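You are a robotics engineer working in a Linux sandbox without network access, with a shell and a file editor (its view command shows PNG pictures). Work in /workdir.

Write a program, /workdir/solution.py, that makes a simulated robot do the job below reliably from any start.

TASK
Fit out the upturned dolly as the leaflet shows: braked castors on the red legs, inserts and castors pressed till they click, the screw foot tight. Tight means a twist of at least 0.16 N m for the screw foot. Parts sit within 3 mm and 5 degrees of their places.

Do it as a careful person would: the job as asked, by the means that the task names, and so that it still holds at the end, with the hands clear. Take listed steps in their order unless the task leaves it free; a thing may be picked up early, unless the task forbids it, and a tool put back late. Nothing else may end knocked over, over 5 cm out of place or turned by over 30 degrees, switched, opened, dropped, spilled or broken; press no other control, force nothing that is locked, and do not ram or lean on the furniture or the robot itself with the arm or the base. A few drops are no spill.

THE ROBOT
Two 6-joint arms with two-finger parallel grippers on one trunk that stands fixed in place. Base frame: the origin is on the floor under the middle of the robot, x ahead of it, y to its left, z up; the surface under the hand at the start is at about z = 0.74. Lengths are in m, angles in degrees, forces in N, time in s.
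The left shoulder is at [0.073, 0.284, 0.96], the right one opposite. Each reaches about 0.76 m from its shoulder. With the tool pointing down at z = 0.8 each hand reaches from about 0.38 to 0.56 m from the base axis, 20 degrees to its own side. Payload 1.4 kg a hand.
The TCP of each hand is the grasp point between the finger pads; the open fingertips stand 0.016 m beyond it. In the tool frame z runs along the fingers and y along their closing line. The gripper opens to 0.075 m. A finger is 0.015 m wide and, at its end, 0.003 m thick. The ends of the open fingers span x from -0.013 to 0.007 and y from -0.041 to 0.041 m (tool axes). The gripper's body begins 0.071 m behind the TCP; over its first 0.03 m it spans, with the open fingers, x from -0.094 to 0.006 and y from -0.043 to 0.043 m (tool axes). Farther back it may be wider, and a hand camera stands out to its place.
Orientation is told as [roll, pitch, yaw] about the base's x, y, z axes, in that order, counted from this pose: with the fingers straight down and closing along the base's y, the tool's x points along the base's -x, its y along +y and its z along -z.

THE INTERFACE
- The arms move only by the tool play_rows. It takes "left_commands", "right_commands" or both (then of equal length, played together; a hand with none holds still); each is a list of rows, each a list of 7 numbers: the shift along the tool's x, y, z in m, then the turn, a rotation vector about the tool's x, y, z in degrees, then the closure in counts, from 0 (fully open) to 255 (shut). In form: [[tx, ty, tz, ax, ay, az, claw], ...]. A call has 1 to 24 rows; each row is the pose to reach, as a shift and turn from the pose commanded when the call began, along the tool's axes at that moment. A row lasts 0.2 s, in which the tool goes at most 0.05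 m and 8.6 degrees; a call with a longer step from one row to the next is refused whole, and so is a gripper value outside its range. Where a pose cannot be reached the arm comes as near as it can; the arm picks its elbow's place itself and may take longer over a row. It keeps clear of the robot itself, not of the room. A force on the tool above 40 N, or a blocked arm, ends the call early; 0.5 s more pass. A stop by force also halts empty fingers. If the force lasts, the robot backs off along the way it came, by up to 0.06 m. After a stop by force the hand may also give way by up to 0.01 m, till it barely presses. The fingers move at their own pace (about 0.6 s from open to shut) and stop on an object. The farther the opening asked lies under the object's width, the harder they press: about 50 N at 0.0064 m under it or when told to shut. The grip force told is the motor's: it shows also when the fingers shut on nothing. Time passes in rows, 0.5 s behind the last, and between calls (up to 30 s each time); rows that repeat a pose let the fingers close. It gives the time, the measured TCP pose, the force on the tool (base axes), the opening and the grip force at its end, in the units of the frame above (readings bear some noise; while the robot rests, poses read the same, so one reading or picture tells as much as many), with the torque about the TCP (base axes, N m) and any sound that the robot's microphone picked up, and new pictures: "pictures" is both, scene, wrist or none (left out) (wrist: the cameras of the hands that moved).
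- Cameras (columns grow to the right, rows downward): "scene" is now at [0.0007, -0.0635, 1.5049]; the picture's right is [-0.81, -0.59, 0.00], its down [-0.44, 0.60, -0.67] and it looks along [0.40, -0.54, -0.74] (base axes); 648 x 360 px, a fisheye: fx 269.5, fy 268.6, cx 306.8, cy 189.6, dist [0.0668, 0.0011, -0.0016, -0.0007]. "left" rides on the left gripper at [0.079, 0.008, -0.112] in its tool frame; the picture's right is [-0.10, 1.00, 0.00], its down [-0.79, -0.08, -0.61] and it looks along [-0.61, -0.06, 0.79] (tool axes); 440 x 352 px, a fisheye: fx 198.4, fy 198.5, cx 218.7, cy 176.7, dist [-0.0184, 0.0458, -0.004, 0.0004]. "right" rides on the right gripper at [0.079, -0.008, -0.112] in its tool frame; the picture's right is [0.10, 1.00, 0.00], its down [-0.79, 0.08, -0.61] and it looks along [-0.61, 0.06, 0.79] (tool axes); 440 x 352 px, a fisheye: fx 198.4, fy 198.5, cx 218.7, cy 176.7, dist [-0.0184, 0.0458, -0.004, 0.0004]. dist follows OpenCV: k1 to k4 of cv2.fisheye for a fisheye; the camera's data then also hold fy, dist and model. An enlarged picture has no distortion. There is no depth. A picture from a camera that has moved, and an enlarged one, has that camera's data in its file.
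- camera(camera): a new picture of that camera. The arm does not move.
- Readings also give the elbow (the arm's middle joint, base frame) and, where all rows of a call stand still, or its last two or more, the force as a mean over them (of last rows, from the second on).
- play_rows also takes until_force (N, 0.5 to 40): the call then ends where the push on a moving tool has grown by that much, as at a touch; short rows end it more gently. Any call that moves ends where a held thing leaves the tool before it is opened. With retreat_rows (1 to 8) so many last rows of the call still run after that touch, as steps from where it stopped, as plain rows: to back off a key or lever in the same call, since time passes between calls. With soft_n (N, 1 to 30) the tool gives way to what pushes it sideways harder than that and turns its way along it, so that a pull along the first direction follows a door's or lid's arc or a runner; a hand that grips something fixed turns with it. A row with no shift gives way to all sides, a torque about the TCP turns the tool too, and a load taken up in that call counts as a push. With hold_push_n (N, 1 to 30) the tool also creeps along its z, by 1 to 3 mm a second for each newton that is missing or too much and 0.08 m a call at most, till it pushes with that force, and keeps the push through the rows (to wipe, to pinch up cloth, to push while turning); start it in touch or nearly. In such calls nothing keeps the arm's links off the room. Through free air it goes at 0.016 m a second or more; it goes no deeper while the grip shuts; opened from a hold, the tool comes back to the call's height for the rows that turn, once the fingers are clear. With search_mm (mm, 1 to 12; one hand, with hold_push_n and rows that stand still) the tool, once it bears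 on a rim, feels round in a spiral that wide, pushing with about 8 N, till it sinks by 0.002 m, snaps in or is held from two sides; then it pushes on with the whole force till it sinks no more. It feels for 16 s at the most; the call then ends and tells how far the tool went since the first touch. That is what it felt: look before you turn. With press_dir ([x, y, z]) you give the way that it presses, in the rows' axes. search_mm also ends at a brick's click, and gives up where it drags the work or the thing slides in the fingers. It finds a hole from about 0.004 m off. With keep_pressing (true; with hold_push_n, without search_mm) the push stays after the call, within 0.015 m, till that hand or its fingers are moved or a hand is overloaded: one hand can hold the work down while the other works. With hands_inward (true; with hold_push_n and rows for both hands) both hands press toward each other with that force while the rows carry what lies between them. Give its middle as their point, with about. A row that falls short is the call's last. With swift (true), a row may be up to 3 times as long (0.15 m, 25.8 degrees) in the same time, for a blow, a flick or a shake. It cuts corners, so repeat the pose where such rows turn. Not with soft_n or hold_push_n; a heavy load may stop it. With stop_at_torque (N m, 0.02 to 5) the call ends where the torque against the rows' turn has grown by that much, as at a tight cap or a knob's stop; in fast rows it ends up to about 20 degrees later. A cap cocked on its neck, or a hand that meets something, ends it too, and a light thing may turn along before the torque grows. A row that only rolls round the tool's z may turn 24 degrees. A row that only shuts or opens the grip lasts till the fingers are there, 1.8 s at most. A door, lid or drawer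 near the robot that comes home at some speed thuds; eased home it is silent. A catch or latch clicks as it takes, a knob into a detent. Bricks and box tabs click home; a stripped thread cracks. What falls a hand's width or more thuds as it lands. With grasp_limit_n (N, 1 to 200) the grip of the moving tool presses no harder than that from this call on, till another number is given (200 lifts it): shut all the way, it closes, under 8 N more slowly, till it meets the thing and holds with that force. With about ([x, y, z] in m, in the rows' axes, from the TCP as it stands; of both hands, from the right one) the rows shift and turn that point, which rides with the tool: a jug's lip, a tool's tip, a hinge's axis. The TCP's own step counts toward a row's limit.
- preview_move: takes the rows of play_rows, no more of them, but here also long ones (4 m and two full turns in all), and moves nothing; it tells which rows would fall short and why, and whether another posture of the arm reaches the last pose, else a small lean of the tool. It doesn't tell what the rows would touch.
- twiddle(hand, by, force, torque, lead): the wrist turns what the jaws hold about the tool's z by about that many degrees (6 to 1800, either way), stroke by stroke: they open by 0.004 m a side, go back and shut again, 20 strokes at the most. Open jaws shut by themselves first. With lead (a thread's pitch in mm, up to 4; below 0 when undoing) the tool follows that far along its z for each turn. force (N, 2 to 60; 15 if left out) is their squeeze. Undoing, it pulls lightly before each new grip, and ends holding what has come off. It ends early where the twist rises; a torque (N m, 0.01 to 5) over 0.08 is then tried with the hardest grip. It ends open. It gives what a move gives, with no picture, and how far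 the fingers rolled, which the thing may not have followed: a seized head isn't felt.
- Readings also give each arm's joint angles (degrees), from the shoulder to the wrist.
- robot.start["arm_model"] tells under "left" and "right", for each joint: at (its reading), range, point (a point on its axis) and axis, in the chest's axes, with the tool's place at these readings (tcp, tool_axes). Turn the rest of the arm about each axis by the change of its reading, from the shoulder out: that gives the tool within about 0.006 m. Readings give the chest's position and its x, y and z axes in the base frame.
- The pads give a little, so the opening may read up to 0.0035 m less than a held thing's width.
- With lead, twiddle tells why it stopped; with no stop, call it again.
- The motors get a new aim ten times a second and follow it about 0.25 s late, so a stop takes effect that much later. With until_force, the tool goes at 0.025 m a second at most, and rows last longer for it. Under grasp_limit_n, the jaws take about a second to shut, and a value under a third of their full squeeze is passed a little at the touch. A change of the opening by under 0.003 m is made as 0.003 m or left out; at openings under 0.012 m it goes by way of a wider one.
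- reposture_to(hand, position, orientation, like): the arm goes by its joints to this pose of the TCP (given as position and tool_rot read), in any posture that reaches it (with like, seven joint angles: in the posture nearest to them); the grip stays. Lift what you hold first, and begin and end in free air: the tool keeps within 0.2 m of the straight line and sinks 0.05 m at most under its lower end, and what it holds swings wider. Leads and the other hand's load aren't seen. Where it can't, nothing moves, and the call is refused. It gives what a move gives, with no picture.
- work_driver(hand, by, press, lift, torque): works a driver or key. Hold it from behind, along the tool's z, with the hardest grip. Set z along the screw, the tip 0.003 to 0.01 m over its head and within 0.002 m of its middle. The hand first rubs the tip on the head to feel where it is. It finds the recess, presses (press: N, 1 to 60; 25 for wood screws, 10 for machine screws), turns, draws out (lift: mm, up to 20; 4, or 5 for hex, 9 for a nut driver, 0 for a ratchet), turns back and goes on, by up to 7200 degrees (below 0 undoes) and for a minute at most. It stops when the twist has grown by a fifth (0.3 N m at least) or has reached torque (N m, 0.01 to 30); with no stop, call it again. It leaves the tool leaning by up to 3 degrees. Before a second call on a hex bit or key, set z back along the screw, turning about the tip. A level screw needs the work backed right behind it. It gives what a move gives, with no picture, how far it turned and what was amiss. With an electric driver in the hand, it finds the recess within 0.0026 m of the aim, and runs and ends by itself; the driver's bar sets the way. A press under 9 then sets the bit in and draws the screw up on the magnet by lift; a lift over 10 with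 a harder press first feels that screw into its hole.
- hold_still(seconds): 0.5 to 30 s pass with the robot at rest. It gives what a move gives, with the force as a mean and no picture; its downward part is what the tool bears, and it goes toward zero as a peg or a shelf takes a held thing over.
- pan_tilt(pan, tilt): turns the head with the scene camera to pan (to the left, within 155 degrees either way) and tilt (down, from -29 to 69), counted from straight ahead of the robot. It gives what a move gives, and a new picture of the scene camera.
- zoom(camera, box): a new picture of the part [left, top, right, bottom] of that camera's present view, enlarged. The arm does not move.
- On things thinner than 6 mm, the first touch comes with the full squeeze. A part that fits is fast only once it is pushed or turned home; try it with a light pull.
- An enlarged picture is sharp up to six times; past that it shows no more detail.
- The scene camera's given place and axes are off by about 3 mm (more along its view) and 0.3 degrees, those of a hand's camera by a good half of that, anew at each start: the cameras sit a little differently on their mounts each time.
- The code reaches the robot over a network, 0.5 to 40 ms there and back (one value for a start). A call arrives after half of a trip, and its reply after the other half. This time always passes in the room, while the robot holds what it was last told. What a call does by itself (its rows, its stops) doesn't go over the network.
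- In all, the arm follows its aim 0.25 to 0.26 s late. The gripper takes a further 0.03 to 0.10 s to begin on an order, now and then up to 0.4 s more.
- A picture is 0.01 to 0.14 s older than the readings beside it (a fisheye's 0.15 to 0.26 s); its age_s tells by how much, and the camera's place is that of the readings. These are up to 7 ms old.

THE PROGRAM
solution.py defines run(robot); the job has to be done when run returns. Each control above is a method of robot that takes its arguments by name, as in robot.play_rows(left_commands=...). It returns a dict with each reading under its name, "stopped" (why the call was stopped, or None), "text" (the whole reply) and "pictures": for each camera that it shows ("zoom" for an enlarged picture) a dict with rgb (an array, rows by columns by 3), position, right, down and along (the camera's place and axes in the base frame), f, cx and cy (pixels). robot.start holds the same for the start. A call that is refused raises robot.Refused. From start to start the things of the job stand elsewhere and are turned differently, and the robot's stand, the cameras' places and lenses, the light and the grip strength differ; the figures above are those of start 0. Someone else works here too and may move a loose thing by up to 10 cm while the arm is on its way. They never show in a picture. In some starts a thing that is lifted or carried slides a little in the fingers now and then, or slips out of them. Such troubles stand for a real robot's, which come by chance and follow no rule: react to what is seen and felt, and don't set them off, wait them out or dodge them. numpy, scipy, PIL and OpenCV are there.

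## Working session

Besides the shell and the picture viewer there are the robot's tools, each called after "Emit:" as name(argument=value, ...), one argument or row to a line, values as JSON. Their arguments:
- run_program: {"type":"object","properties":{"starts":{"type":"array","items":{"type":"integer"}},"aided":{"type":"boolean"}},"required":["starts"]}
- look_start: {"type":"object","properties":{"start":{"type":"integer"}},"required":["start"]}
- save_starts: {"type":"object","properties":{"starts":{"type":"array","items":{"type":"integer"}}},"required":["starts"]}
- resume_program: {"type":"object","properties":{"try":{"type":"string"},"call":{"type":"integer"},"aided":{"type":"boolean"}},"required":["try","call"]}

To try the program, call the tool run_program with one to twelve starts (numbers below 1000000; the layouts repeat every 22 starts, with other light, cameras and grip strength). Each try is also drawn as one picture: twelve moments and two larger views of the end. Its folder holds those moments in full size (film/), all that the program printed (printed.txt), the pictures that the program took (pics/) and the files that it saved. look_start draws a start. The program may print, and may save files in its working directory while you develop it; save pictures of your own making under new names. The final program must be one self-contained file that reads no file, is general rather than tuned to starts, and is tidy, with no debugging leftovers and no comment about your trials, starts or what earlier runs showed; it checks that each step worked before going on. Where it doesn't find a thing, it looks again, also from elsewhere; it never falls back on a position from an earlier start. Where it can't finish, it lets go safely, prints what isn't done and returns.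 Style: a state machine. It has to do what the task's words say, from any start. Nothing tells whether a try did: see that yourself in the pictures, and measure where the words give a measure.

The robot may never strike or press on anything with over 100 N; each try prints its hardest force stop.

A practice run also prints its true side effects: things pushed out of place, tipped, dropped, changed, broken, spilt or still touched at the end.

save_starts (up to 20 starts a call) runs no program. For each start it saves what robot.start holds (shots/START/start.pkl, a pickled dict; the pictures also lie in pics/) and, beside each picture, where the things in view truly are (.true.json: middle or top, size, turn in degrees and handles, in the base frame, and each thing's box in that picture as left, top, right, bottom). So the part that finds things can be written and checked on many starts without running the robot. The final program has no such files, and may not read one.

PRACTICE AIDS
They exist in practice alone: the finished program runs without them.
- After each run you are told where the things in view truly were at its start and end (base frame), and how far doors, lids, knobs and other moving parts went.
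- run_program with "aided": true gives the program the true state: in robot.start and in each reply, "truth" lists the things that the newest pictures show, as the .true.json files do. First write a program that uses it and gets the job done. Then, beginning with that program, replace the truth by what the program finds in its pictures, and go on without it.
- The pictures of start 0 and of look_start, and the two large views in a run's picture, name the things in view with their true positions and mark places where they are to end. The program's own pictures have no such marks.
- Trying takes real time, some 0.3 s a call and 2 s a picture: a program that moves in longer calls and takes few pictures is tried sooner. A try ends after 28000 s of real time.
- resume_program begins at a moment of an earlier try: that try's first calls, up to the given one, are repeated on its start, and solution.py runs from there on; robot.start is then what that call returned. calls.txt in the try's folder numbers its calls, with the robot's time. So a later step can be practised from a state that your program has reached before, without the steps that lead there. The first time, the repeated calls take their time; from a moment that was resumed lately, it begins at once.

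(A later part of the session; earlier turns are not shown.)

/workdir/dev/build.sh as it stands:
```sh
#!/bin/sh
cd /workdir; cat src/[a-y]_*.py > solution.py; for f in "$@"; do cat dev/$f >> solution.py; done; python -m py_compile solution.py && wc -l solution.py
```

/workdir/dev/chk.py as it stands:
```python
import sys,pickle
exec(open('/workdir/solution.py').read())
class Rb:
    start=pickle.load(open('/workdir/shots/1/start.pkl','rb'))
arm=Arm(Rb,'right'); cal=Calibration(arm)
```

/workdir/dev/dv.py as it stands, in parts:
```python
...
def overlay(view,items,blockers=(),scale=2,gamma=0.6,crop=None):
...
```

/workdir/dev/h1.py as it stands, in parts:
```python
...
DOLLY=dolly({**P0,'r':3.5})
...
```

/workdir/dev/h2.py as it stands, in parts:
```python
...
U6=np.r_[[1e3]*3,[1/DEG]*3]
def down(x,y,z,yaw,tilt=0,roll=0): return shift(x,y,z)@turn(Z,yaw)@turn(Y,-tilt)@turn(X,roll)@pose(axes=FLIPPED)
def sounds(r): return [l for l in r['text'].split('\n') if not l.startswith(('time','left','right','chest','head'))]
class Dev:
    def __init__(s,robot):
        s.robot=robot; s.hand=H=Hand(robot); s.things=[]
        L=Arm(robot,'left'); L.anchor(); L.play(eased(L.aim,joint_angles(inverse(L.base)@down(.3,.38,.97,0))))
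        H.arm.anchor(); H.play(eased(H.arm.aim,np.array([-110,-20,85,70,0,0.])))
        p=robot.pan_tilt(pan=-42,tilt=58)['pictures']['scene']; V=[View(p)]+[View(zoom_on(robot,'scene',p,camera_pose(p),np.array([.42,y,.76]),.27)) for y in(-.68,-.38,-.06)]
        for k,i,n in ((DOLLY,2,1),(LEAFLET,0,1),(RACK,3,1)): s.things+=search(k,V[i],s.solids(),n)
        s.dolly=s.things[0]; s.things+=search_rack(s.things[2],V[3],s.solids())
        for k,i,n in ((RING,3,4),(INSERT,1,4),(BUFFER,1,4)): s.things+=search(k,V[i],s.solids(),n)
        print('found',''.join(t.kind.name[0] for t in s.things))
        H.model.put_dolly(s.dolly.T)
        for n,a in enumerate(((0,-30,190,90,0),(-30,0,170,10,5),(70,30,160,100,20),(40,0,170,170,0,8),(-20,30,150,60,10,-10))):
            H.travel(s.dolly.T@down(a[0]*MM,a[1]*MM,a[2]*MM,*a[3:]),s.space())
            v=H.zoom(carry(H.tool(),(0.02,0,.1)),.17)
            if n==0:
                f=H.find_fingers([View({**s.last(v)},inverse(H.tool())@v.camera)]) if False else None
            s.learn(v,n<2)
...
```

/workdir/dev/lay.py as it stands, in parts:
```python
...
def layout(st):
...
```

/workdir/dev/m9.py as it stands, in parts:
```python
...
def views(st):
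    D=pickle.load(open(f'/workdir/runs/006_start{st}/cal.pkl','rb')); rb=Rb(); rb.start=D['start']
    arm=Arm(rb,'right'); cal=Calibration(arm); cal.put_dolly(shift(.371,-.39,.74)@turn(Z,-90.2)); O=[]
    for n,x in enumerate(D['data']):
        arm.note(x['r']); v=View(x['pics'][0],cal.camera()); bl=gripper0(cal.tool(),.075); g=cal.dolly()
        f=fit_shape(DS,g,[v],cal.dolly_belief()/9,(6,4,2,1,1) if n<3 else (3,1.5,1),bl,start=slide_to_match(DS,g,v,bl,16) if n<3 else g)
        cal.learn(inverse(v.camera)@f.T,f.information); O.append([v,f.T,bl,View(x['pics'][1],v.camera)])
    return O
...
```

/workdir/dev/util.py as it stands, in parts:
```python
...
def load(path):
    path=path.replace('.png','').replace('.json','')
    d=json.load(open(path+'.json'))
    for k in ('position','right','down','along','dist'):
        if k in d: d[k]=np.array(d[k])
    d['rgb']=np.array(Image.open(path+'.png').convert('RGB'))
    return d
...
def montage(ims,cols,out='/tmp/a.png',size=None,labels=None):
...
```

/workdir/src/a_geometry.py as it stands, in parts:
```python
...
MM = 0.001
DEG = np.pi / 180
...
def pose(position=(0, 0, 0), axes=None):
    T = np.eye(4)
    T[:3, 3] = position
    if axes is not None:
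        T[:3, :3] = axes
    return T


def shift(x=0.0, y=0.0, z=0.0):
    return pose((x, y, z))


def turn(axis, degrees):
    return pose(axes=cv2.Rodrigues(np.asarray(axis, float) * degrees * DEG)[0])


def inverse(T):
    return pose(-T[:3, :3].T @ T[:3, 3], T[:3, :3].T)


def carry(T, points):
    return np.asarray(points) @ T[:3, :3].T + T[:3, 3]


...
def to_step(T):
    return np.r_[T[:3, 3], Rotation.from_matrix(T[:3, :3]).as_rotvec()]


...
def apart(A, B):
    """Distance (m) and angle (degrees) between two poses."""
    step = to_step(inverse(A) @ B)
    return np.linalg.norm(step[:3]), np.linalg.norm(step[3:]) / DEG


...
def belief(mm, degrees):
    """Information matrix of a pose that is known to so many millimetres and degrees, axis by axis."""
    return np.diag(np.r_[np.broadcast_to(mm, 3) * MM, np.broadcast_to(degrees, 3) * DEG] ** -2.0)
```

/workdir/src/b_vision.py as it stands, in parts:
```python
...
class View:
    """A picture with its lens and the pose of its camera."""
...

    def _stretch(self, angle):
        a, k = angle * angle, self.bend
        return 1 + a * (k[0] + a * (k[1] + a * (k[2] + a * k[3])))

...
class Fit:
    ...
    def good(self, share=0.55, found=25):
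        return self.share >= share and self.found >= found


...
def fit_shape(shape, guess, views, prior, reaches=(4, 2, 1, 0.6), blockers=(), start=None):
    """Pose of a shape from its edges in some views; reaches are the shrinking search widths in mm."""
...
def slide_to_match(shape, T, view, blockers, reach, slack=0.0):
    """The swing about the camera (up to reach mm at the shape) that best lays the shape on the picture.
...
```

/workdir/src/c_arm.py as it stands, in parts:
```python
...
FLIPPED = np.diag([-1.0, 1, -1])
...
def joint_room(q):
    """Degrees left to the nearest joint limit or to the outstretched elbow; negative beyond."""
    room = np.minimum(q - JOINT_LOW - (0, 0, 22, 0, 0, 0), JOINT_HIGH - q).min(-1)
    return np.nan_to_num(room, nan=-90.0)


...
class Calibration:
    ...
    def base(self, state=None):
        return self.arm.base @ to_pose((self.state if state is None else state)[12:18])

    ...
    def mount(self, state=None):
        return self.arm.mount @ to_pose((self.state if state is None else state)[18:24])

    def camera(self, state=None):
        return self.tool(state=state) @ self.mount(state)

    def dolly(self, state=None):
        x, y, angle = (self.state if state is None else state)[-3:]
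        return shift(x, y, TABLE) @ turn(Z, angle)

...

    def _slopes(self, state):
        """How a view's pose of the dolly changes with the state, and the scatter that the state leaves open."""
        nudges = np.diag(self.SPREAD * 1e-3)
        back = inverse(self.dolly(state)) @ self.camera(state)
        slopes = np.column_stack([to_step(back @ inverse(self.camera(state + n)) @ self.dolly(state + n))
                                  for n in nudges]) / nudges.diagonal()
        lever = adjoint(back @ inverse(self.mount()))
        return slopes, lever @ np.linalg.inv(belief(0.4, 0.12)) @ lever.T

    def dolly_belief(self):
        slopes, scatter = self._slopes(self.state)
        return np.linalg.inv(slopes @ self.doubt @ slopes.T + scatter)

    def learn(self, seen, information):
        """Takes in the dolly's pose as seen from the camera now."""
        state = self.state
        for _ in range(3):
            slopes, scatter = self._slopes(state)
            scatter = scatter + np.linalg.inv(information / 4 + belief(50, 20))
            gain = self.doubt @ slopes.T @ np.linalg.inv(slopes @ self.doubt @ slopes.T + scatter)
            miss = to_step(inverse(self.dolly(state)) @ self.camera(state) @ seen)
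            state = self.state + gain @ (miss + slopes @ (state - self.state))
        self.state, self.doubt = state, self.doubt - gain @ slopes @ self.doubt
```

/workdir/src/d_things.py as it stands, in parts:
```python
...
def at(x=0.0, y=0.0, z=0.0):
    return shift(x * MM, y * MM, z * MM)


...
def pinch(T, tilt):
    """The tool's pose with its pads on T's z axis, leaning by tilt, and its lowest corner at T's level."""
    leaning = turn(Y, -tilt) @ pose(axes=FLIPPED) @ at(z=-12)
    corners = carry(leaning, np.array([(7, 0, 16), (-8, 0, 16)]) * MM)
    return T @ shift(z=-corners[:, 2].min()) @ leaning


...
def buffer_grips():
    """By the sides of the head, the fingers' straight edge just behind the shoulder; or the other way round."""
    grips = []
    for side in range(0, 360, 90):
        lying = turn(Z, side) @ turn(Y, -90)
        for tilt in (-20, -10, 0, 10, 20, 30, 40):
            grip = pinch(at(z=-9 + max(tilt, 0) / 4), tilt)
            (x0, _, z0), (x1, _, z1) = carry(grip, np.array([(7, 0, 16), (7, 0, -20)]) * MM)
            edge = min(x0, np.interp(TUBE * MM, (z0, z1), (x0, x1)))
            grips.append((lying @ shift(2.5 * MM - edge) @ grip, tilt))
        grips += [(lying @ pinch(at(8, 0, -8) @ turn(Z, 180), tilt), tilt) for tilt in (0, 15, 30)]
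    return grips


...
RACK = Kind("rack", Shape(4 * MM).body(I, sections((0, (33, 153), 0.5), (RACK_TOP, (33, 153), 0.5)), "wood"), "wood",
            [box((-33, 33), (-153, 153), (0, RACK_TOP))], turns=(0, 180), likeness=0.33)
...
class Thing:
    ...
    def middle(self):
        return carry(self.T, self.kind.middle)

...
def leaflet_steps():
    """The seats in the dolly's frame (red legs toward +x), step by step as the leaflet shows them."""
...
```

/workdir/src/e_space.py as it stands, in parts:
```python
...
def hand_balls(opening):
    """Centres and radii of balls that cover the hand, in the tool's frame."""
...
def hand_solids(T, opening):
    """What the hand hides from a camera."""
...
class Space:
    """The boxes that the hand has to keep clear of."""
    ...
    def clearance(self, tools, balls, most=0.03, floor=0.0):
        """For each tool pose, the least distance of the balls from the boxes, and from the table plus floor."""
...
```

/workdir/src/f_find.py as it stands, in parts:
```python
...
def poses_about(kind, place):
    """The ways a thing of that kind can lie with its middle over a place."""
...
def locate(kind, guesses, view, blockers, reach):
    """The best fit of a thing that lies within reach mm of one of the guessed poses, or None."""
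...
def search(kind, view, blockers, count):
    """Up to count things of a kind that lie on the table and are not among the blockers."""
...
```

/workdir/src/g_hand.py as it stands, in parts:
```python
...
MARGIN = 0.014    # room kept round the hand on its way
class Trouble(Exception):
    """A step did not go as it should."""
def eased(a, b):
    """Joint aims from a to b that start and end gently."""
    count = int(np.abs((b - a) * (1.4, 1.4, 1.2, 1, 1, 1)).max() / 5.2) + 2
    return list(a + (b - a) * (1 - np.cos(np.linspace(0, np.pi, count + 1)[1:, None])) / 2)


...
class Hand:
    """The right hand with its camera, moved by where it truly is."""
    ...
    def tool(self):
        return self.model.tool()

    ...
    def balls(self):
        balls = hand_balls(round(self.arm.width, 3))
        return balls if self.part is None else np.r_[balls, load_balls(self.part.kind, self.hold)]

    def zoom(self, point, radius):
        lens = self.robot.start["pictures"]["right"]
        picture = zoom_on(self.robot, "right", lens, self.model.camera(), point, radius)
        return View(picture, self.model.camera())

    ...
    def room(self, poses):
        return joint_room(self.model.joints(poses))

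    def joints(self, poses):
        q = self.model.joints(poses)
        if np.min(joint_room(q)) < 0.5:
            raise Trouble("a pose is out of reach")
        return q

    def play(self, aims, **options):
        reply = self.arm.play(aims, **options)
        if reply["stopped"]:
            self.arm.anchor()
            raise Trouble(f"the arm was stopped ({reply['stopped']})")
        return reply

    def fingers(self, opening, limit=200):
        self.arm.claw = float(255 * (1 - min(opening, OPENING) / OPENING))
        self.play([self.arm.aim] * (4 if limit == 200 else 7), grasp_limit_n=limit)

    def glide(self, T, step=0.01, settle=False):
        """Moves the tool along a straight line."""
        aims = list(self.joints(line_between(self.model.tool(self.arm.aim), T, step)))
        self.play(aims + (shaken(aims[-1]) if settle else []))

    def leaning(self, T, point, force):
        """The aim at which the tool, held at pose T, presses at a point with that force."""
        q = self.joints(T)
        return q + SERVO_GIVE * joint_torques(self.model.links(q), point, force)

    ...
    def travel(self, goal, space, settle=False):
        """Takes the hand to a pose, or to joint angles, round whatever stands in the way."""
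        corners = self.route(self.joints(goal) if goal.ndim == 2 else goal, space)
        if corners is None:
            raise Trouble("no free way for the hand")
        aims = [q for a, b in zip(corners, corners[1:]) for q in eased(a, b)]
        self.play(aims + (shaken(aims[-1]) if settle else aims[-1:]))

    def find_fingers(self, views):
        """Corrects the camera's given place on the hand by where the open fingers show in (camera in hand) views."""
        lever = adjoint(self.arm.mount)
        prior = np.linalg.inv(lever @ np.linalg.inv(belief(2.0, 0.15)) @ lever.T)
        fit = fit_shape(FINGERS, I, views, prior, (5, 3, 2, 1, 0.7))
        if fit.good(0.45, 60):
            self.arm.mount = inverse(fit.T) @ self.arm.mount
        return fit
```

```bash
cd /workdir; python - <<'E'
s=open('src/c_arm.py').read()
s=s.replace('''    def camera(self, state=None):
        return self.tool(state=state) @ self.mount(state)''','''    def camera(self, q=None, state=None):
        return self.tool(q, state) @ self.mount(state)''')
s=s.replace('def _slopes(self, state):','def _slopes(self, q, state):').replace('@ self.camera(state)\n','@ self.camera(q, state)\n').replace('self.camera(state + n)','self.camera(q, state + n)')
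s=s.replace('def dolly_belief(self):','def dolly_belief(self, q):').replace('self._slopes(self.state)','self._slopes(q, self.state)').replace('self._slopes(state)','self._slopes(q, state)')
s=s.replace('def learn(self, seen, information):','def learn(self, q, seen, information):').replace('as seen from the camera now','as the camera saw it at the readings q').replace('self.camera(state) @ seen','self.camera(q, state) @ seen')
open('src/c_arm.py','w').write(s)
s=open('src/b_vision.py').read()
s=s.replace('''    def _stretch(self''','''    def taken_from(self, camera):
        other = copy.copy(self)
        other.camera = camera
        return other

    def _stretch(self''')
open('src/b_vision.py','w').write(s)
s=open('src/a_geometry.py').read(); open('src/a_geometry.py','w').write('import copy\n'+s)
s=open('src/g_hand.py').read()
s=s.replace('''"""Corrects the camera's given place on the hand by where the open fingers show in (camera in hand) views."""''','''"""Corrects the camera's given place on the hand by where the wide open fingers show in its views."""''')
s=s.replace("fit_shape(FINGERS, I, views, prior,","fit_shape(FINGERS, I, [view.taken_from(self.arm.mount) for view in views], prior,")
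s=s.replace("        return fit\n","")
open('src/g_hand.py','w').write(s)
s=open('dev/h2.py').read()
i=s.index("        for n,a in enumerate(((0,-30")
s=s[:i]+'''        Vs=[]
        for a in ((0,-30,190,90,0),(-30,0,170,10,5),(70,30,160,100,20),(40,0,170,170,0,8),(-20,30,150,60,10,-10)):
            H.travel(s.dolly.T@down(a[0]*MM,a[1]*MM,a[2]*MM,*a[3:]),s.space())
            Vs.append((H.arm.q,H.zoom(carry(H.tool(),(0.02,0,.06)),.15)))
        m=H.arm.mount; H.find_fingers([v for q,v in Vs]); print('mount',to_step(inverse(m)@H.arm.mount)*U6)
        for n,(q,v) in enumerate(Vs): s.learn(v,n<2,q)
    def solids(s,but=()): return [x for t in s.things if t not in but for x in t.solids()]
    def space(s,but=()): return Space([t for t in s.things if t not in but],s.hand.arm.chest)
    def learn(s,v,wide=False,q=None):
        H=s.hand; q=H.arm.q if q is None else q; g=H.model.dolly(); tool=H.model.tool(q); C=H.model.camera(q); v=v.taken_from(C); bl=hand_solids(tool,H.arm.width)+s.solids([s.dolly])
        f=fit_shape(DOLLY.shape,g,[v],H.model.dolly_belief(q)/9,(8,5,3,2,1,.6) if wide else (3,1.5,1,.6),bl,start=slide_to_match(DOLLY.shape,g,v,bl,25,3)[1] if wide else g)
        print(' dolly',f.found,round(f.share,2),to_step(inverse(tool)@f.T@inverse(g)@tool)*U6)
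        if f.good(.5): H.model.learn(q,inverse(C)@f.T,f.information); s.dolly.T=H.model.dolly()
        return H.model.camera(q)@inverse(C)@f.T
    def look(s,t,reach=22):
        H=s.hand; v=H.zoom(t.middle(),.06); bl=H.solids()+s.solids([t])
        f=locate(t.kind,poses_about(t.kind,t.middle()) or [t.T],v,bl,reach); print(' look',t.kind.name,f.share,(carry(f.T,t.kind.middle)-t.middle())*1e3); t.T=f.T
    def pick(s,t,gi,ref):
        H=s.hand; k=t.kind
        def G():
            c=[t.T@r@k.grips[gi] for r in k.turns]; return min(c,key=lambda T:apart(T,ref)[1])
        H.travel(G()@shift(z=-.05),s.space()); H.fingers(k.width+.014); s.look(t); T=G()
        H.glide(T@shift(z=-.03)); H.glide(T,settle=True); print(' at',to_step(inverse(T)@H.tool())*U6)
        H.fingers(0,k.squeeze); print(' width',H.arm.width,H.arm.reply['right_finger_force'],to_step(inverse(T)@H.tool())*U6)
        H.part=t; H.hold=inverse(H.tool())@t.T; H.hold[1,3]=0 if k not in(PLAIN,BRAKED) else H.hold[1,3]; s.things.remove(t)
        H.glide(shift(z=.045)@T); s.held()
    def held(s,v=None):
        H=s.hand; k=H.part.kind; T=H.tool()@H.hold; v=(v or H.zoom(carry(T,k.middle),k.radius+.015)).taken_from(H.model.camera())
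        f=fit_shape(k.shape,T,[v],belief(2,3),(3,2,1,.6,.5),H.solids()); h=inverse(H.tool())@f.T
        print(' held',f.found,round(f.share,2),h[:3,3]*1e3,to_step(h@inverse(H.hold))[3:]/DEG,(h[:3,3]-H.hold[:3,3])*1e3); H.hold=h
        Image.fromarray(overlay(v,[(k.shape,f.T)],H.solids())).save('held%d.png'%H.arm.reply['time'])
from PIL import Image
exec('def overlay'+open('/workdir/dev/dv.py').read().split('def overlay')[1].split('from scipy')[0])
'''
open('dev/h2.py','w').write(s)
E
cat > dev/t11.py <<'E'

def run(robot):
    D=Dev(robot); H=D.hand
    b=min((t for t in D.things if t.kind is BUFFER and t.T[1,2]<-.5),key=lambda t:abs(t.T[0,3]-.33))
    D.pick(b,2,down(0,0,0,-90))
    seat=leaflet_steps()[0][2].T
    def target(Dl): return min((Dl@seat@r@inverse(H.hold) for r in BUFFER.turns),key=lambda T:T[2,2])
    out=(D.dolly.T@seat)[:3,2]; T=target(D.dolly.T)
    H.travel(pose(out*.025+Z*.03)@T,D.space()); H.glide(pose(out*.019+Z*.001)@T,settle=True)
    v=H.zoom(T[:3,3]-out*.03,.09); Dl=D.learn(v); D.held(v); T=target(Dl)
    H.glide(pose(out*.017+Z*.0005)@T,settle=True); e=lambda: to_step(inverse(Dl@seat)@H.tool()@inverse(T)@Dl@seat)*U6
    print('before',e())
    H.glide(pose(out*.002)@T,step=.003); print('in',e())
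    for F in (2,4,6,8,10,13,16,20):
        r=H.arm.play([H.leaning(T,(Dl@seat)[:3,3],-out*F)]*2); print(F,e(),H.arm.force,r['stopped'],sounds(r))
        if e()[2]<-3 or r['stopped']: break
    H.arm.play(list(np.linspace(H.arm.aim,H.arm.q,4))); print('relaxed',e())
    v=H.zoom(T[:3,3]-out*.03,.09); D.learn(v,True); D.held(v)
    H.fingers(.035); H.part=None; H.glide(shift(z=.06)@H.tool()); D.learn(H.zoom(T[:3,3],.09),True)
    T=D.dolly.T@down(0,0,.048,0); H.travel(shift(z=.05)@T,D.space()); H.glide(T,settle=True); H.fingers(0); T=H.tool()
    for F in (4,8,12,16,20,25):
        r=H.arm.play([H.leaning(T,T[:3,3],-Y*F)]*2); d=(H.tool()[:3,3]-T[:3,3])*1e3; print('pull',F,d,H.arm.force,r['stopped'],sounds(r))
        if d[1]<-12 or r['stopped']: break
    H.arm.play(list(np.linspace(H.arm.aim,H.arm.q,4))); H.fingers(.04); H.glide(shift(z=.08)@H.tool()); D.learn(H.zoom(T[:3,3],.15),True)
E
dev/build.sh h2.py t11.py; cd dev; python -c "
exec(open('chk.py').read())
D=shift(.37,-.39,.74)@turn(Z,-90)
for a in ((0,-30,190,90,0),(-30,0,170,10,5),(70,30,160,100,20),(40,0,170,170,0,8),(-20,30,150,60,10,-10)):
    q=cal.joints(D@down(a[0]*MM,a[1]*MM,a[2]*MM,*a[3:])); print(q,joint_room(q))
print(cal.tool(np.array([-110,-20,85,70,0,0.])))
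print([ (BUFFER.grips[i][:3,3]*1e3) for i in range(10)])
"
```

```text
1202 solution.py
[-15.54  14.65  98.53  66.    -0.   -15.54] 21.998070582944962
[-15.77  12.97 104.59  59.43   4.55  64.14] 28.57197436548418
[-26.63  17.31 101.54  43.76 -11.9  -34.94] 44.239463369638365
[-14.93  21.24  94.9   71.13   0.69 -94.88] 16.870414915650443
[-8.14 22.37 96.89 54.26 13.13 22.11] 33.7388609373114
[[ 0.25  0.94 -0.24 -0.03]
 [ 0.68 -0.34 -0.65 -0.55]
 [-0.69 -0.   -0.72  1.16]
 [ 0.    0.    0.    1.  ]]
[array([-8.77,  0.  , 14.55]), array([-8.15,  0.  , 12.17]), array([-7. ,  0. ,  9.5]), array([-10.47,   0.  ,   9.97]), array([-13.43,   0.  ,   9.61]), array([-15.86,   0.  ,   8.65]), array([-17.76,   0.  ,   7.23]), array([-8.,  0.,  8.]), array([-9.27, -0.  , 11.11]), array([-9.36, -0.  , 14.  ])]
```

Emit:
run_program(
  starts=[1],
)

```text
start 1: the program crashed; ended at 47 s after 22 calls; force stops 0; side effects: none; picture: runs/017_start1/film.png
truly, at the start (base frame, m): end buffer middle [0.246, -0.753, 0.752], turned -110.0 degrees; bumper ring middle [0.236, -0.017, 0.748], turned -85.0 degrees; end buffer middle [0.301, -0.751, 0.752], turned 83.0 degrees; bumper ring middle [0.317, 0.023, 0.748], turned -83.0 degrees; end buffer middle [0.469, -0.767, 0.752], turned -92.0 degrees; bumper ring middle [0.424, 0.024, 0.748], turned -108.0 degrees; end buffer middle [0.475, -0.719, 0.752], turned 83.0 degrees; bumper ring middle [0.538, -0.011, 0.748], turned -83.0 degrees; leg insert middle [0.216, -0.692, 0.756], turned -112.0 degrees; plain castor middle [0.296, -0.13, 0.792], turned -87.0 degrees; leg insert middle [0.294, -0.626, 0.756], turned -125.0 degrees; plain castor middle [0.482, -0.122, 0.792], turned -87.0 degrees; leg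 insert middle [0.477, -0.652, 0.756], turned -99.0 degrees; braked castor middle [0.359, -0.131, 0.792], turned -87.0 degrees; leg insert middle [0.378, -0.71, 0.756], turned -59.0 degrees; braked castor middle [0.544, -0.122, 0.792], turned -87.0 degrees
truly, at the end (base frame, m): end buffer middle [0.246, -0.753, 0.752], turned -110.0 degrees; bumper ring middle [0.236, -0.017, 0.748], turned -85.0 degrees; end buffer middle [0.301, -0.751, 0.752], turned 83.0 degrees; bumper ring middle [0.317, 0.023, 0.748], turned -83.0 degrees; end buffer middle [0.469, -0.767, 0.752], turned -92.0 degrees; bumper ring middle [0.424, 0.024, 0.748], turned -108.0 degrees; end buffer middle [0.475, -0.719, 0.752], turned 83.0 degrees; bumper ring middle [0.538, -0.011, 0.748], turned -83.0 degrees; leg insert middle [0.216, -0.692, 0.756], turned -112.0 degrees; plain castor middle [0.296, -0.13, 0.792], turned -87.0 degrees; leg insert middle [0.294, -0.626, 0.756], turned -125.0 degrees; plain castor middle [0.482, -0.122, 0.792], turned -87.0 degrees; leg insert middle [0.477, -0.652, 0.756], turned -99.0 degrees; braked castor middle [0.359, -0.131, 0.792], turned -87.0 degrees; leg insert middle [0.378, -0.71, 0.756], turned -59.0 degrees; braked castor middle [0.544, -0.122, 0.792], turned -87.0 degrees
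found dlrbpsbpbbbbll
mount [ 0.81 -0.91  0.87  0.05 -0.07  0.09]
 dolly 679 0.76 [ 5.11  3.33  4.67 -0.58  1.74  1.06]
 dolly 652 0.77 [ 1.19  1.72 -0.36  0.08  0.04  0.08]
 dolly 567 0.83 [ 1.68 -2.13 -0.25 -0.07  0.06  0.09]
 dolly 576 0.71 [ 1.44  0.62 -1.   -0.23  0.04  0.06]
 dolly 619 0.77 [ 0.54  0.64 -0.01 -0.03 -0.13 -0.05]
Traceback (most recent call last):
  File "solution.py", line 1182, in run
    b=min((t for t in D.things if t.kind is BUFFER and t.T[1,2]<-.5),key=lambda t:abs(t.T[0,3]-.33))
ValueError: min() iterable argument is empty
```

```bash
cd /workdir; cut -c1-200 runs/017_start1/printed.txt | head -60
```

```text
found dlrbpsbpbbbbll
mount [ 0.81 -0.91  0.87  0.05 -0.07  0.09]
 dolly 679 0.76 [ 5.11  3.33  4.67 -0.58  1.74  1.06]
 dolly 652 0.77 [ 1.19  1.72 -0.36  0.08  0.04  0.08]
 dolly 567 0.83 [ 1.68 -2.13 -0.25 -0.07  0.06  0.09]
 dolly 576 0.71 [ 1.44  0.62 -1.   -0.23  0.04  0.06]
 dolly 619 0.77 [ 0.54  0.64 -0.01 -0.03 -0.13 -0.05]
Traceback (most recent call last):
  File "solution.py", line 1182, in run
    b=min((t for t in D.things if t.kind is BUFFER and t.T[1,2]<-.5),key=lambda t:abs(t.T[0,3]-.33))
ValueError: min() iterable argument is empty
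```

```bash
cd /workdir/dev; ls ../runs/017_start1/pics; rm -f /tmp/a.png; python -c "
from util import *
import glob
f=sorted(glob.glob('../runs/017_start1/pics/*.png')); montage([x for x in f if not x.split('/')[-1].startswith('000')][:2],2,size=500)"
```

```text
000_left.json
000_left.png
000_right.json
000_right.png
000_scene.json
000_scene.png
007_scene.json
007_scene.png
008_zoom.json
008_zoom.png
009_zoom.json
009_zoom.png
010_zoom.json
010_zoom.png
014_zoom.json
014_zoom.png
017_zoom.json
017_zoom.png
021_zoom.json
021_zoom.png
023_zoom.json
023_zoom.png
027_zoom.json
027_zoom.png
```

View /tmp/a.png

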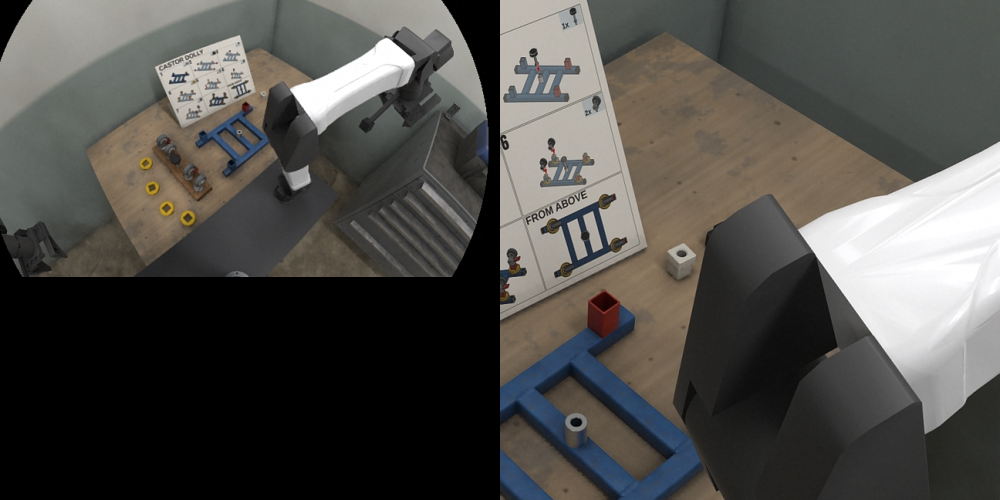

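```bash
cd /workdir; python - <<'E'
s=open('src/g_hand.py').read()
s=s.replace('''    def find_fingers(''','''    def viewpoint(self, point, distance, space, swing=0):
        """A free pose from which the camera has a point in plain sight, turned by about swing from the arm's plane."""
        bearing = np.arctan2(*(point - self.arm.base[:3, 3])[1::-1]) / DEG
        options = sorted(itertools.product((0, -25, 25, -55, 55), (0, 10, 20, 30, 40, -10), (1, 0.8, 0.6)),
                         key=lambda o: abs(o[0]) / 2 + abs(o[1]) + 70 * (1 - o[2]))
        poses = np.array([pose(point) @ turn(Z, bearing) @ turn(Y, -tilt) @ turn(Z, swing + more)
                          @ pose(axes=FLIPPED) @ shift(-0.02, 0, -distance * share) for more, tilt, share in options])
        poses = poses[self.room(poses) > 5]
        poses = poses[space.clearance(poses, self.balls()) > MARGIN]
        if len(poses) == 0:
            raise Trouble("no free place to look from")
        return poses[0]

    def find_fingers(''')
open('src/g_hand.py','w').write(s)
s=open('dev/h2.py').read()
s=s.replace("; H.play(eased(H.arm.aim,np.array([-110,-20,85,70,0,0.])))","")
s=s.replace("for k,i,n in ((RING,3,4),(INSERT,1,4),(BUFFER,1,4))","for k,i,n in ((RING,3,4),)")
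s=s.replace("    def solids(s,but","""        p=np.array([.37,-.67,.75]); H.travel(H.viewpoint(p,.2,s.space()),s.space()); v=H.zoom(p,.27)
        for k in (INSERT,BUFFER): s.things+=search(k,v,s.solids()+H.solids(),4)
        print([(t.kind.name[0],t.middle().round(3).tolist()) for t in s.things[12:]])
    def solids(s,but""")
open('dev/h2.py','w').write(s)
E
dev/build.sh h2.py t11.py
```

```text
1218 solution.py
```

Emit:
run_program(
  starts=[1],
)

```text
start 1: the program crashed; ended at 37 s after 21 calls; force stops 0; side effects: none; picture: runs/018_start1/film.png
truly, at the start (base frame, m): end buffer middle [0.246, -0.753, 0.752], turned -110.0 degrees; bumper ring middle [0.236, -0.017, 0.748], turned -85.0 degrees; end buffer middle [0.301, -0.751, 0.752], turned 83.0 degrees; bumper ring middle [0.317, 0.023, 0.748], turned -83.0 degrees; end buffer middle [0.469, -0.767, 0.752], turned -92.0 degrees; bumper ring middle [0.424, 0.024, 0.748], turned -108.0 degrees; end buffer middle [0.475, -0.719, 0.752], turned 83.0 degrees; bumper ring middle [0.538, -0.011, 0.748], turned -83.0 degrees; leg insert middle [0.216, -0.692, 0.756], turned -112.0 degrees; plain castor middle [0.296, -0.13, 0.792], turned -87.0 degrees; leg insert middle [0.294, -0.626, 0.756], turned -125.0 degrees; plain castor middle [0.482, -0.122, 0.792], turned -87.0 degrees; leg insert middle [0.477, -0.652, 0.756], turned -99.0 degrees; braked castor middle [0.359, -0.131, 0.792], turned -87.0 degrees; leg insert middle [0.378, -0.71, 0.756], turned -59.0 degrees; braked castor middle [0.544, -0.122, 0.792], turned -87.0 degrees
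truly, at the end (base frame, m): end buffer middle [0.246, -0.753, 0.752], turned -110.0 degrees; bumper ring middle [0.236, -0.017, 0.748], turned -85.0 degrees; end buffer middle [0.301, -0.751, 0.752], turned 83.0 degrees; bumper ring middle [0.317, 0.023, 0.748], turned -83.0 degrees; end buffer middle [0.469, -0.767, 0.752], turned -92.0 degrees; bumper ring middle [0.424, 0.024, 0.748], turned -108.0 degrees; end buffer middle [0.475, -0.719, 0.752], turned 83.0 degrees; bumper ring middle [0.538, -0.011, 0.748], turned -83.0 degrees; leg insert middle [0.216, -0.692, 0.756], turned -112.0 degrees; plain castor middle [0.296, -0.13, 0.792], turned -87.0 degrees; leg insert middle [0.294, -0.626, 0.756], turned -125.0 degrees; plain castor middle [0.482, -0.122, 0.792], turned -87.0 degrees; leg insert middle [0.477, -0.652, 0.756], turned -99.0 degrees; braked castor middle [0.359, -0.131, 0.792], turned -87.0 degrees; leg insert middle [0.378, -0.71, 0.756], turned -59.0 degrees; braked castor middle [0.544, -0.122, 0.792], turned -87.0 degrees
found dlrbpsbpbbbb
mount [ 0.76 -0.91  0.86  0.06 -0.05  0.08]
 dolly 656 0.74 [ 5.02  2.74  4.73 -0.57  1.74  1.06]
 dolly 648 0.76 [ 0.97  1.65 -0.52  0.17  0.11  0.13]
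 dolly 575 0.83 [ 1.52 -1.3  -0.5  -0.06  0.04  0.05]
 dolly 569 0.7 [ 0.81 -0.06 -0.53 -0.17  0.03 -0.16]
 dolly 618 0.79 [ 0.96  0.78  0.04 -0.07 -0.15 -0.01]
[('l', [0.295, -0.628, 0.756]), ('l', [0.479, -0.655, 0.756]), ('l', [0.216, -0.694, 0.756]), ('l', [0.38, -0.713, 0.756]), ('e', [0.302, -0.754, 0.753]), ('e', [0.247, -0.757, 0.752]), ('e', [0.477, -0.722, 0.753]), ('e', [0.47, -0.771, 0.753])]
Traceback (most recent call last):
  File "solution.py", line 1199, in run
    D.pick(b,2,down(0,0,0,-90))
    ~~~~~~^^^^^^^^^^^^^^^^^^^^^
  File "solution.py", line 1183, in pick
    H.travel(G()@shift(z=-.05),s.space()); H.fingers(k.width+.014); s.look(t); T=G()
    ~~~~~~~~^^^^^^^^^^^^^^^^^^^^^^^^^^^^^
  File "solution.py", line 1116, in travel
    corners = self.route(self.joints(goal) if goal.ndim == 2 else goal, space)
                         ~~~~~~~~~~~^^^^^^
  File "solution.py", line 1071, in joints
    raise Trouble("a pose is out of reach")
<run_path>.Trouble: a pose is out of reach
```

```bash
cd /workdir/dev; cat > n10.py <<'E'
from lay import *
class Rb: start=pickle.load(open('/workdir/shots/1/start.pkl','rb'))
H=Hand(Rb)
for st in range(20):
    L=layout(st); o=[]
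    for t in L:
        if t.kind is not BUFFER: continue
        S=Space([x for x in L if x is not t],H.arm.chest); s=''
        for gi in range(10):
            T=min((t.T@r@BUFFER.grips[gi] for r in BUFFER.turns),key=lambda T:T[2,2]); P=np.array([T,T@shift(z=-.04),shift(z=.035)@T])
            s+='-' if H.room(P).min()<2 else 'x' if S.clearance(P[:2],hand_balls(.035),floor=.002).min()<.002 else 'O'
        o.append(s[:7]+'|'+s[7:])
    print(st,*o)
E
python n10.py
```

```text
0 -------|OOO ---OOOO|--- -------|-OO -------|---
1 -------|OOO ---OOOO|--- -------|--- ------O|---
2 -------|OOO --OOOOO|--- xx-----|--O -------|---
3 -------|OOO -----OO|--- xx-----|OOO -----OO|---
4 -------|OOO -------|--- -------|--O -----xx|---
5 -------|OOO ---OOOO|--- -------|OOO -----OO|---
6 -------|-OO ----OOO|--- -------|-OO -------|---
7 -------|OOO ---OOOO|--- -------|--- -------|---
8 -------|OOO ---OOOO|--- -------|-OO ----OOO|---
9 -------|OOO -------|--- -------|OOO ---OOOO|---
10 -------|OOO ---OOOO|--- -------|-OO -------|---
11 -------|OOO ---OOOO|--- -------|-OO -------|---
12 -------|OOO ------O|--- -------|-OO ---OOOO|---
13 OOO----|OOO --OOOOO|--- -------|--O ------O|---
14 -------|OOO xxxxxOO|O-- -------|--O ---OOOO|---
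15 x------|OOO ---OOOO|--- -------|--x -------|---
16 -------|OOO ----OOO|--- -------|-OO -----OO|---
17 -------|-OO ----OOO|--- -------|-OO -------|---
18 -------|OOO --OOOOO|--- OOO----|OOO -------|---
19 -------|OOO ----OOO|--- OOO----|-OO ------O|---
```

```bash
cd /workdir; python - <<'E'
s=open('src/d_things.py').read()
s=s.replace("""        grips += [(lying @ pinch(at(8, 0, -8) @ turn(Z, 180), tilt), tilt) for tilt in (0, 15, 30)]
""","""        grips += [(lying @ pinch(at(x, 0, -8) @ turn(Z, yaw), tilt), tilt) for tilt in (0, 15, 30, 40, 47)
                  for x, yaw in ((6, 0), (8, 180), (1, 90), (1, 270))]
""")
open('src/d_things.py','w').write(s)
E
cd dev; cat > n10.py <<'E'
from lay import *
class Rb: start=pickle.load(open('/workdir/shots/1/start.pkl','rb'))
H=Hand(Rb)
for st in range(20):
    L=layout(st); o=[]
    for t in L:
        k=t.kind
        if k in(DOLLY,RACK): continue
        S=Space([x for x in L if x is not t],H.arm.chest); T=t.T@k.grips; ok=T[:,2,2]<-.5
        ok&=np.min([H.room(P) for P in (T,T@shift(z=-.04),shift(z=.035)@T)],0)>2
        c=np.minimum(*[S.clearance(P[ok],hand_balls(k.width+.012),floor=.03) for P in(T,T@shift(z=-.03))])
        good=k.tilts[ok][c>.002]
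        if len(good)==0 or good.min()>=30: o.append('%s r=%.2f %s %s'%(k.name[-6:],np.hypot(t.T[0,3]-.06,t.T[1,3]+.3),sorted(set(good.tolist())),'' if len(good) else np.round(c*1e3)))
    print(st,' | '.join(o))
E
python n10.py
```

```text
0 buffer r=0.60 [30, 40, 47]  | r ring r=0.59 [30, 40] 
1 buffer r=0.62 [40]  | buffer r=0.59 [30, 40, 47]  | r ring r=0.56 [30, 40] 
2 buffer r=0.57 [30, 40, 47]  | buffer r=0.64 [] [ 2. -7.] | r ring r=0.57 [30, 40] 
3 buffer r=0.56 [30, 40, 47]  | buffer r=0.58 [30, 40, 47]  | r ring r=0.56 [30, 40]  | insert r=0.55 [30, 45] 
4 buffer r=0.60 [40, 47]  | buffer r=0.55 [30, 40, 47]  | buffer r=0.55 [30, 40, 47] 
5 buffer r=0.55 [30, 40, 47]  | r ring r=0.57 [30, 40] 
6 r ring r=0.35 [40]  | buffer r=0.56 [30, 40, 47]  | r ring r=0.60 [30, 40]  | insert r=0.54 [30, 45] 
7 buffer r=0.57 [30]  | r ring r=0.57 [30, 40]  | insert r=0.60 [45]  | castor r=0.56 [30] 
8 
9 r ring r=0.36 [40]  | buffer r=0.59 [30, 40, 47]  | r ring r=0.62 [40] 
10 buffer r=0.63 [] [  2. -12.] | r ring r=0.59 [30, 40] 
11 buffer r=0.60 [30, 40]  | r ring r=0.56 [30, 40] 
12 buffer r=0.58 [30, 40, 47]  | r ring r=0.56 [30, 40] 
13 buffer r=0.56 [30, 40, 47]  | buffer r=0.60 [40]  | r ring r=0.59 [30, 40] 
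14 buffer r=0.55 [30, 40, 47]  | r ring r=0.58 [30, 40]  | insert r=0.57 [30, 45] 
15 buffer r=0.57 [30, 40, 47]  | buffer r=0.59 [30, 40]  | r ring r=0.59 [30, 40] 
16 buffer r=0.57 [30, 40, 47]  | r ring r=0.56 [30, 40] 
17 buffer r=0.60 [30, 40]  | r ring r=0.55 [30, 40] 
18 buffer r=0.60 [30, 40, 47]  | insert r=0.57 [30, 45] 
19 buffer r=0.56 [30, 40, 47]  | r ring r=0.62 [40] 
```

```bash
cd /workdir; sed -i 's/D.pick(b,2,/D.pick(b,4,/' dev/t11.py; sed -i "s/^        print(\[(t.kind.name\[0\].*//" dev/h2.py; dev/build.sh h2.py t11.py
```

```text
1219 solution.py
```

Emit:
run_program(
  starts=[1],
)

```text
start 1: the program ran to its end; ended at 89 s after 53 calls; force stops 0; side effects: none; picture: runs/019_start1/film.png
truly, at the start (base frame, m): end buffer middle [0.246, -0.753, 0.752], turned -110.0 degrees; bumper ring middle [0.236, -0.017, 0.748], turned -85.0 degrees; end buffer middle [0.301, -0.751, 0.752], turned 83.0 degrees; bumper ring middle [0.317, 0.023, 0.748], turned -83.0 degrees; end buffer middle [0.469, -0.767, 0.752], turned -92.0 degrees; bumper ring middle [0.424, 0.024, 0.748], turned -108.0 degrees; end buffer middle [0.475, -0.719, 0.752], turned 83.0 degrees; bumper ring middle [0.538, -0.011, 0.748], turned -83.0 degrees; leg insert middle [0.216, -0.692, 0.756], turned -112.0 degrees; plain castor middle [0.296, -0.13, 0.792], turned -87.0 degrees; leg insert middle [0.294, -0.626, 0.756], turned -125.0 degrees; plain castor middle [0.482, -0.122, 0.792], turned -87.0 degrees; leg insert middle [0.477, -0.652, 0.756], turned -99.0 degrees; braked castor middle [0.359, -0.131, 0.792], turned -87.0 degrees; leg insert middle [0.378, -0.71, 0.756], turned -59.0 degrees; braked castor middle [0.544, -0.122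, 0.792], turned -87.0 degrees
truly, at the end (base frame, m): bumper ring middle [0.236, -0.017, 0.748], turned -85.0 degrees; bumper ring middle [0.317, 0.023, 0.748], turned -83.0 degrees; bumper ring middle [0.424, 0.024, 0.748], turned -108.0 degrees; end buffer middle [0.475, -0.719, 0.752], turned 83.0 degrees; bumper ring middle [0.538, -0.011, 0.748], turned -83.0 degrees; leg insert middle [0.216, -0.692, 0.756], turned -112.0 degrees; plain castor middle [0.296, -0.13, 0.792], turned -87.0 degrees; plain castor middle [0.482, -0.122, 0.792], turned -87.0 degrees; leg insert middle [0.477, -0.652, 0.756], turned -99.0 degrees; braked castor middle [0.359, -0.131, 0.792], turned -87.0 degrees; braked castor middle [0.544, -0.122, 0.792], turned -87.0 degrees; screw foot middle [0.42, -0.114, 0.795], turned -177.0 degrees; dolly frame middle [0.372, -0.391, 0.772], turned -92.0 degrees; leaflet middle [0.653, -0.456, 0.873], turned -98.0 degrees; castor block middle [0.42, -0.114, 0.755], turned -87.0 degrees
found dlrbpsbpbbbb
mount [ 0.77 -0.92  0.86  0.06 -0.06  0.08]
 dolly 660 0.74 [ 5.12  2.82  4.8  -0.56  1.65  1.02]
 dolly 649 0.77 [ 0.93  1.78 -0.58  0.23  0.07  0.2 ]
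 dolly 570 0.83 [ 1.45 -1.29 -0.41 -0.04  0.15  0.05]
 dolly 568 0.7 [ 0.5   0.01 -0.43 -0.31  0.02 -0.09]
 dolly 612 0.76 [ 0.62  0.28  0.18 -0.1  -0.03 -0.01]
 look end buffer 0.9078947368421053 [-0.25 -0.64  3.04]
 at [ 0.33 -0.54  0.13  0.21 -0.06  0.03]
 width 0.0211 59.5 [-0.15 -0.42 -0.97  0.48 -0.26 -0.06]
 held 80 0.67 [12.74 -0.24  8.68] [ 0.72 -1.9  -0.01] [-1.08 -0.24 -1.56]
 dolly 195 0.9 [-2.37  1.26 -0.05 -0.13 -0.19 -0.02]
 held 81 0.72 [12.75  0.85 12.79] [-3.99  5.38 -4.84] [0.01 1.09 4.1 ]
before [ 1.93 -1.05 16.74  0.16  0.22 -0.09]
in [ 1.4  -0.18 15.39  0.99 -2.3   0.28]
2 [ 2.33 -3.82  7.92  0.92 -1.09 -0.74] [-2.4 -4.3 -1.9] None []
4 [ 3.57 -6.68 -2.07  0.27  0.53 -1.21] [-0.7 -4.4 -1.4] None []
6 [ 3.9  -7.5  -5.74  0.24  1.24 -1.33] [ 0.3 -6.3 -2.3] None []
relaxed [ 3.09 -7.58 -2.04  0.52  0.44 -1.31]
 dolly 55 0.47 [11.   -5.39 -4.04 -0.24 -0.36 -0.06]
 held 8 0.07 [13.63  1.31 13.47] [-0.13  0.17 -0.15] [0.88 0.46 0.68]
 dolly 69 0.78 [12.71 -6.88 -3.36 -0.02  0.4   0.16]
pull 4 [-0.33 -2.32  0.17] [3.6 2.4 0. ] None []
pull 8 [-0.41 -4.01 -0.19] [-4.6  8.3  0.6] None []
pull 12 [  0.82 -12.79   0.13] [-1.3  7.4  0. ] None []
 dolly 530 0.85 [-2.6   1.6  -1.35  0.61  0.03  2.33]
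```

```bash
cd /workdir/dev; rm -f /tmp/a.png; python -c "
from util import *
import glob
f=sorted(glob.glob('../runs/019_start1/held*.png')); z=sorted(glob.glob('../runs/019_start1/pics/*zoom.png')); montage(f+z[-2:-1],4,size=330)
montage(f[:2]+f[2:3]+z[-2:-1],2,size=560)"
```

```text
(no output)
```

View /tmp/a.png

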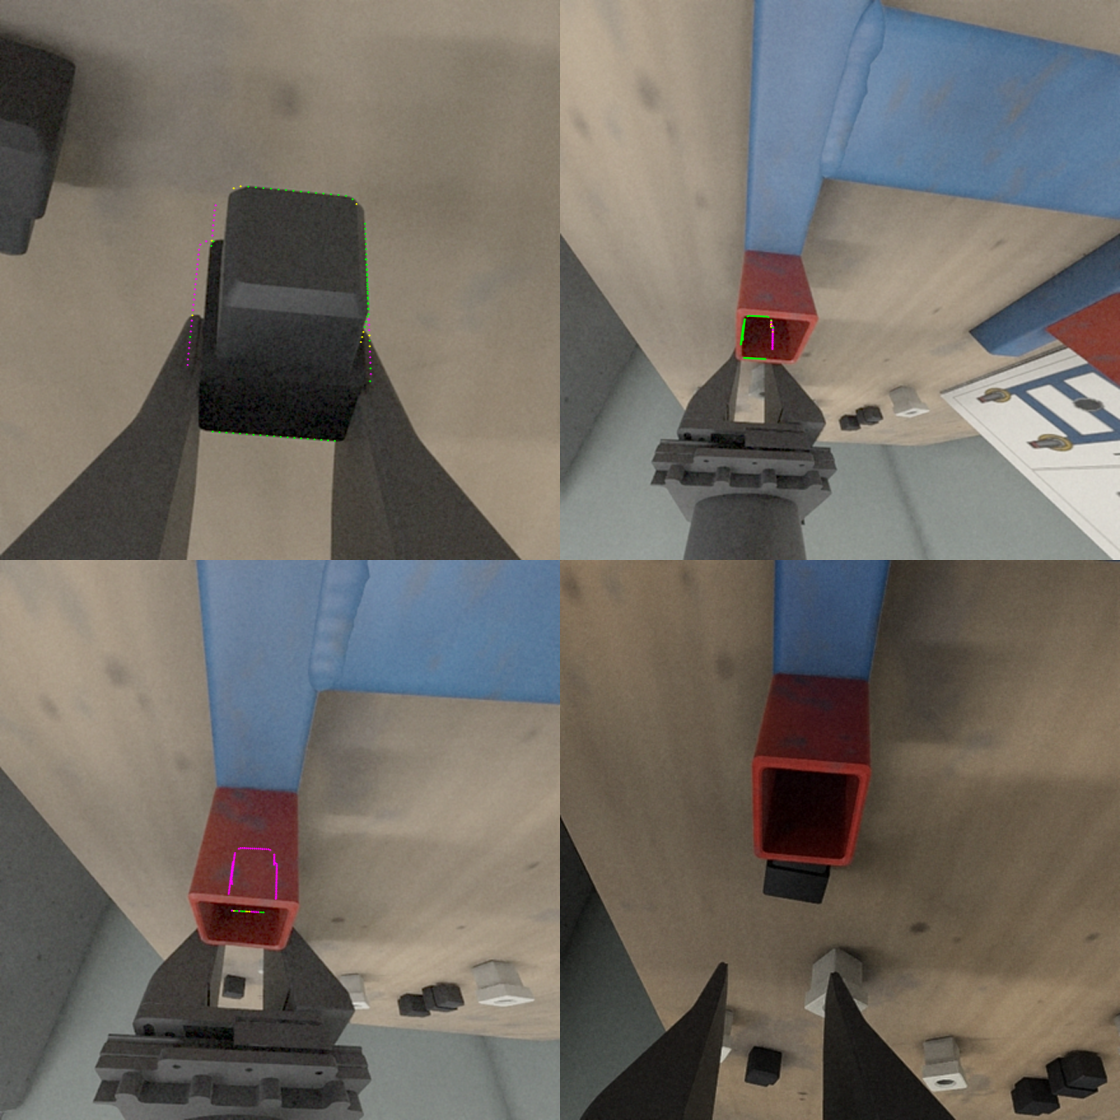

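```bash
cd /workdir/dev; ls ../runs/019_start1/pics | grep zoom.png | tr '\n' ' '; cat > n11.py <<'E'
from dv import *
z=sorted(glob.glob('../runs/019_start1/pics/*zoom.png')); p=load(z[10]); v=View(p)
im=(255*np.clip(v.rgb/90.,0,1)**.8).astype(np.uint8)
q=load(z[9]); im2=(255*np.clip(q['rgb']/90.,0,1)**.8).astype(np.uint8)
montage([cv2.resize(im[110:370,100:360],None,fx=2.5,fy=2.5,interpolation=cv2.INTER_CUBIC),cv2.resize(im2[155:285,155:285],None,fx=5,fy=5,interpolation=cv2.INTER_CUBIC)],2)
print(p['f'])
E
rm -f /tmp/a.png; python n11.py
```

```text
005_zoom.png 006_zoom.png 007_zoom.png 010_zoom.png 012_zoom.png 016_zoom.png 018_zoom.png 022_zoom.png 025_zoom.png 029_zoom.png 035_zoom.png 040_zoom.png 049_zoom.png 052_zoom.png 065_zoom.png 748.5
```

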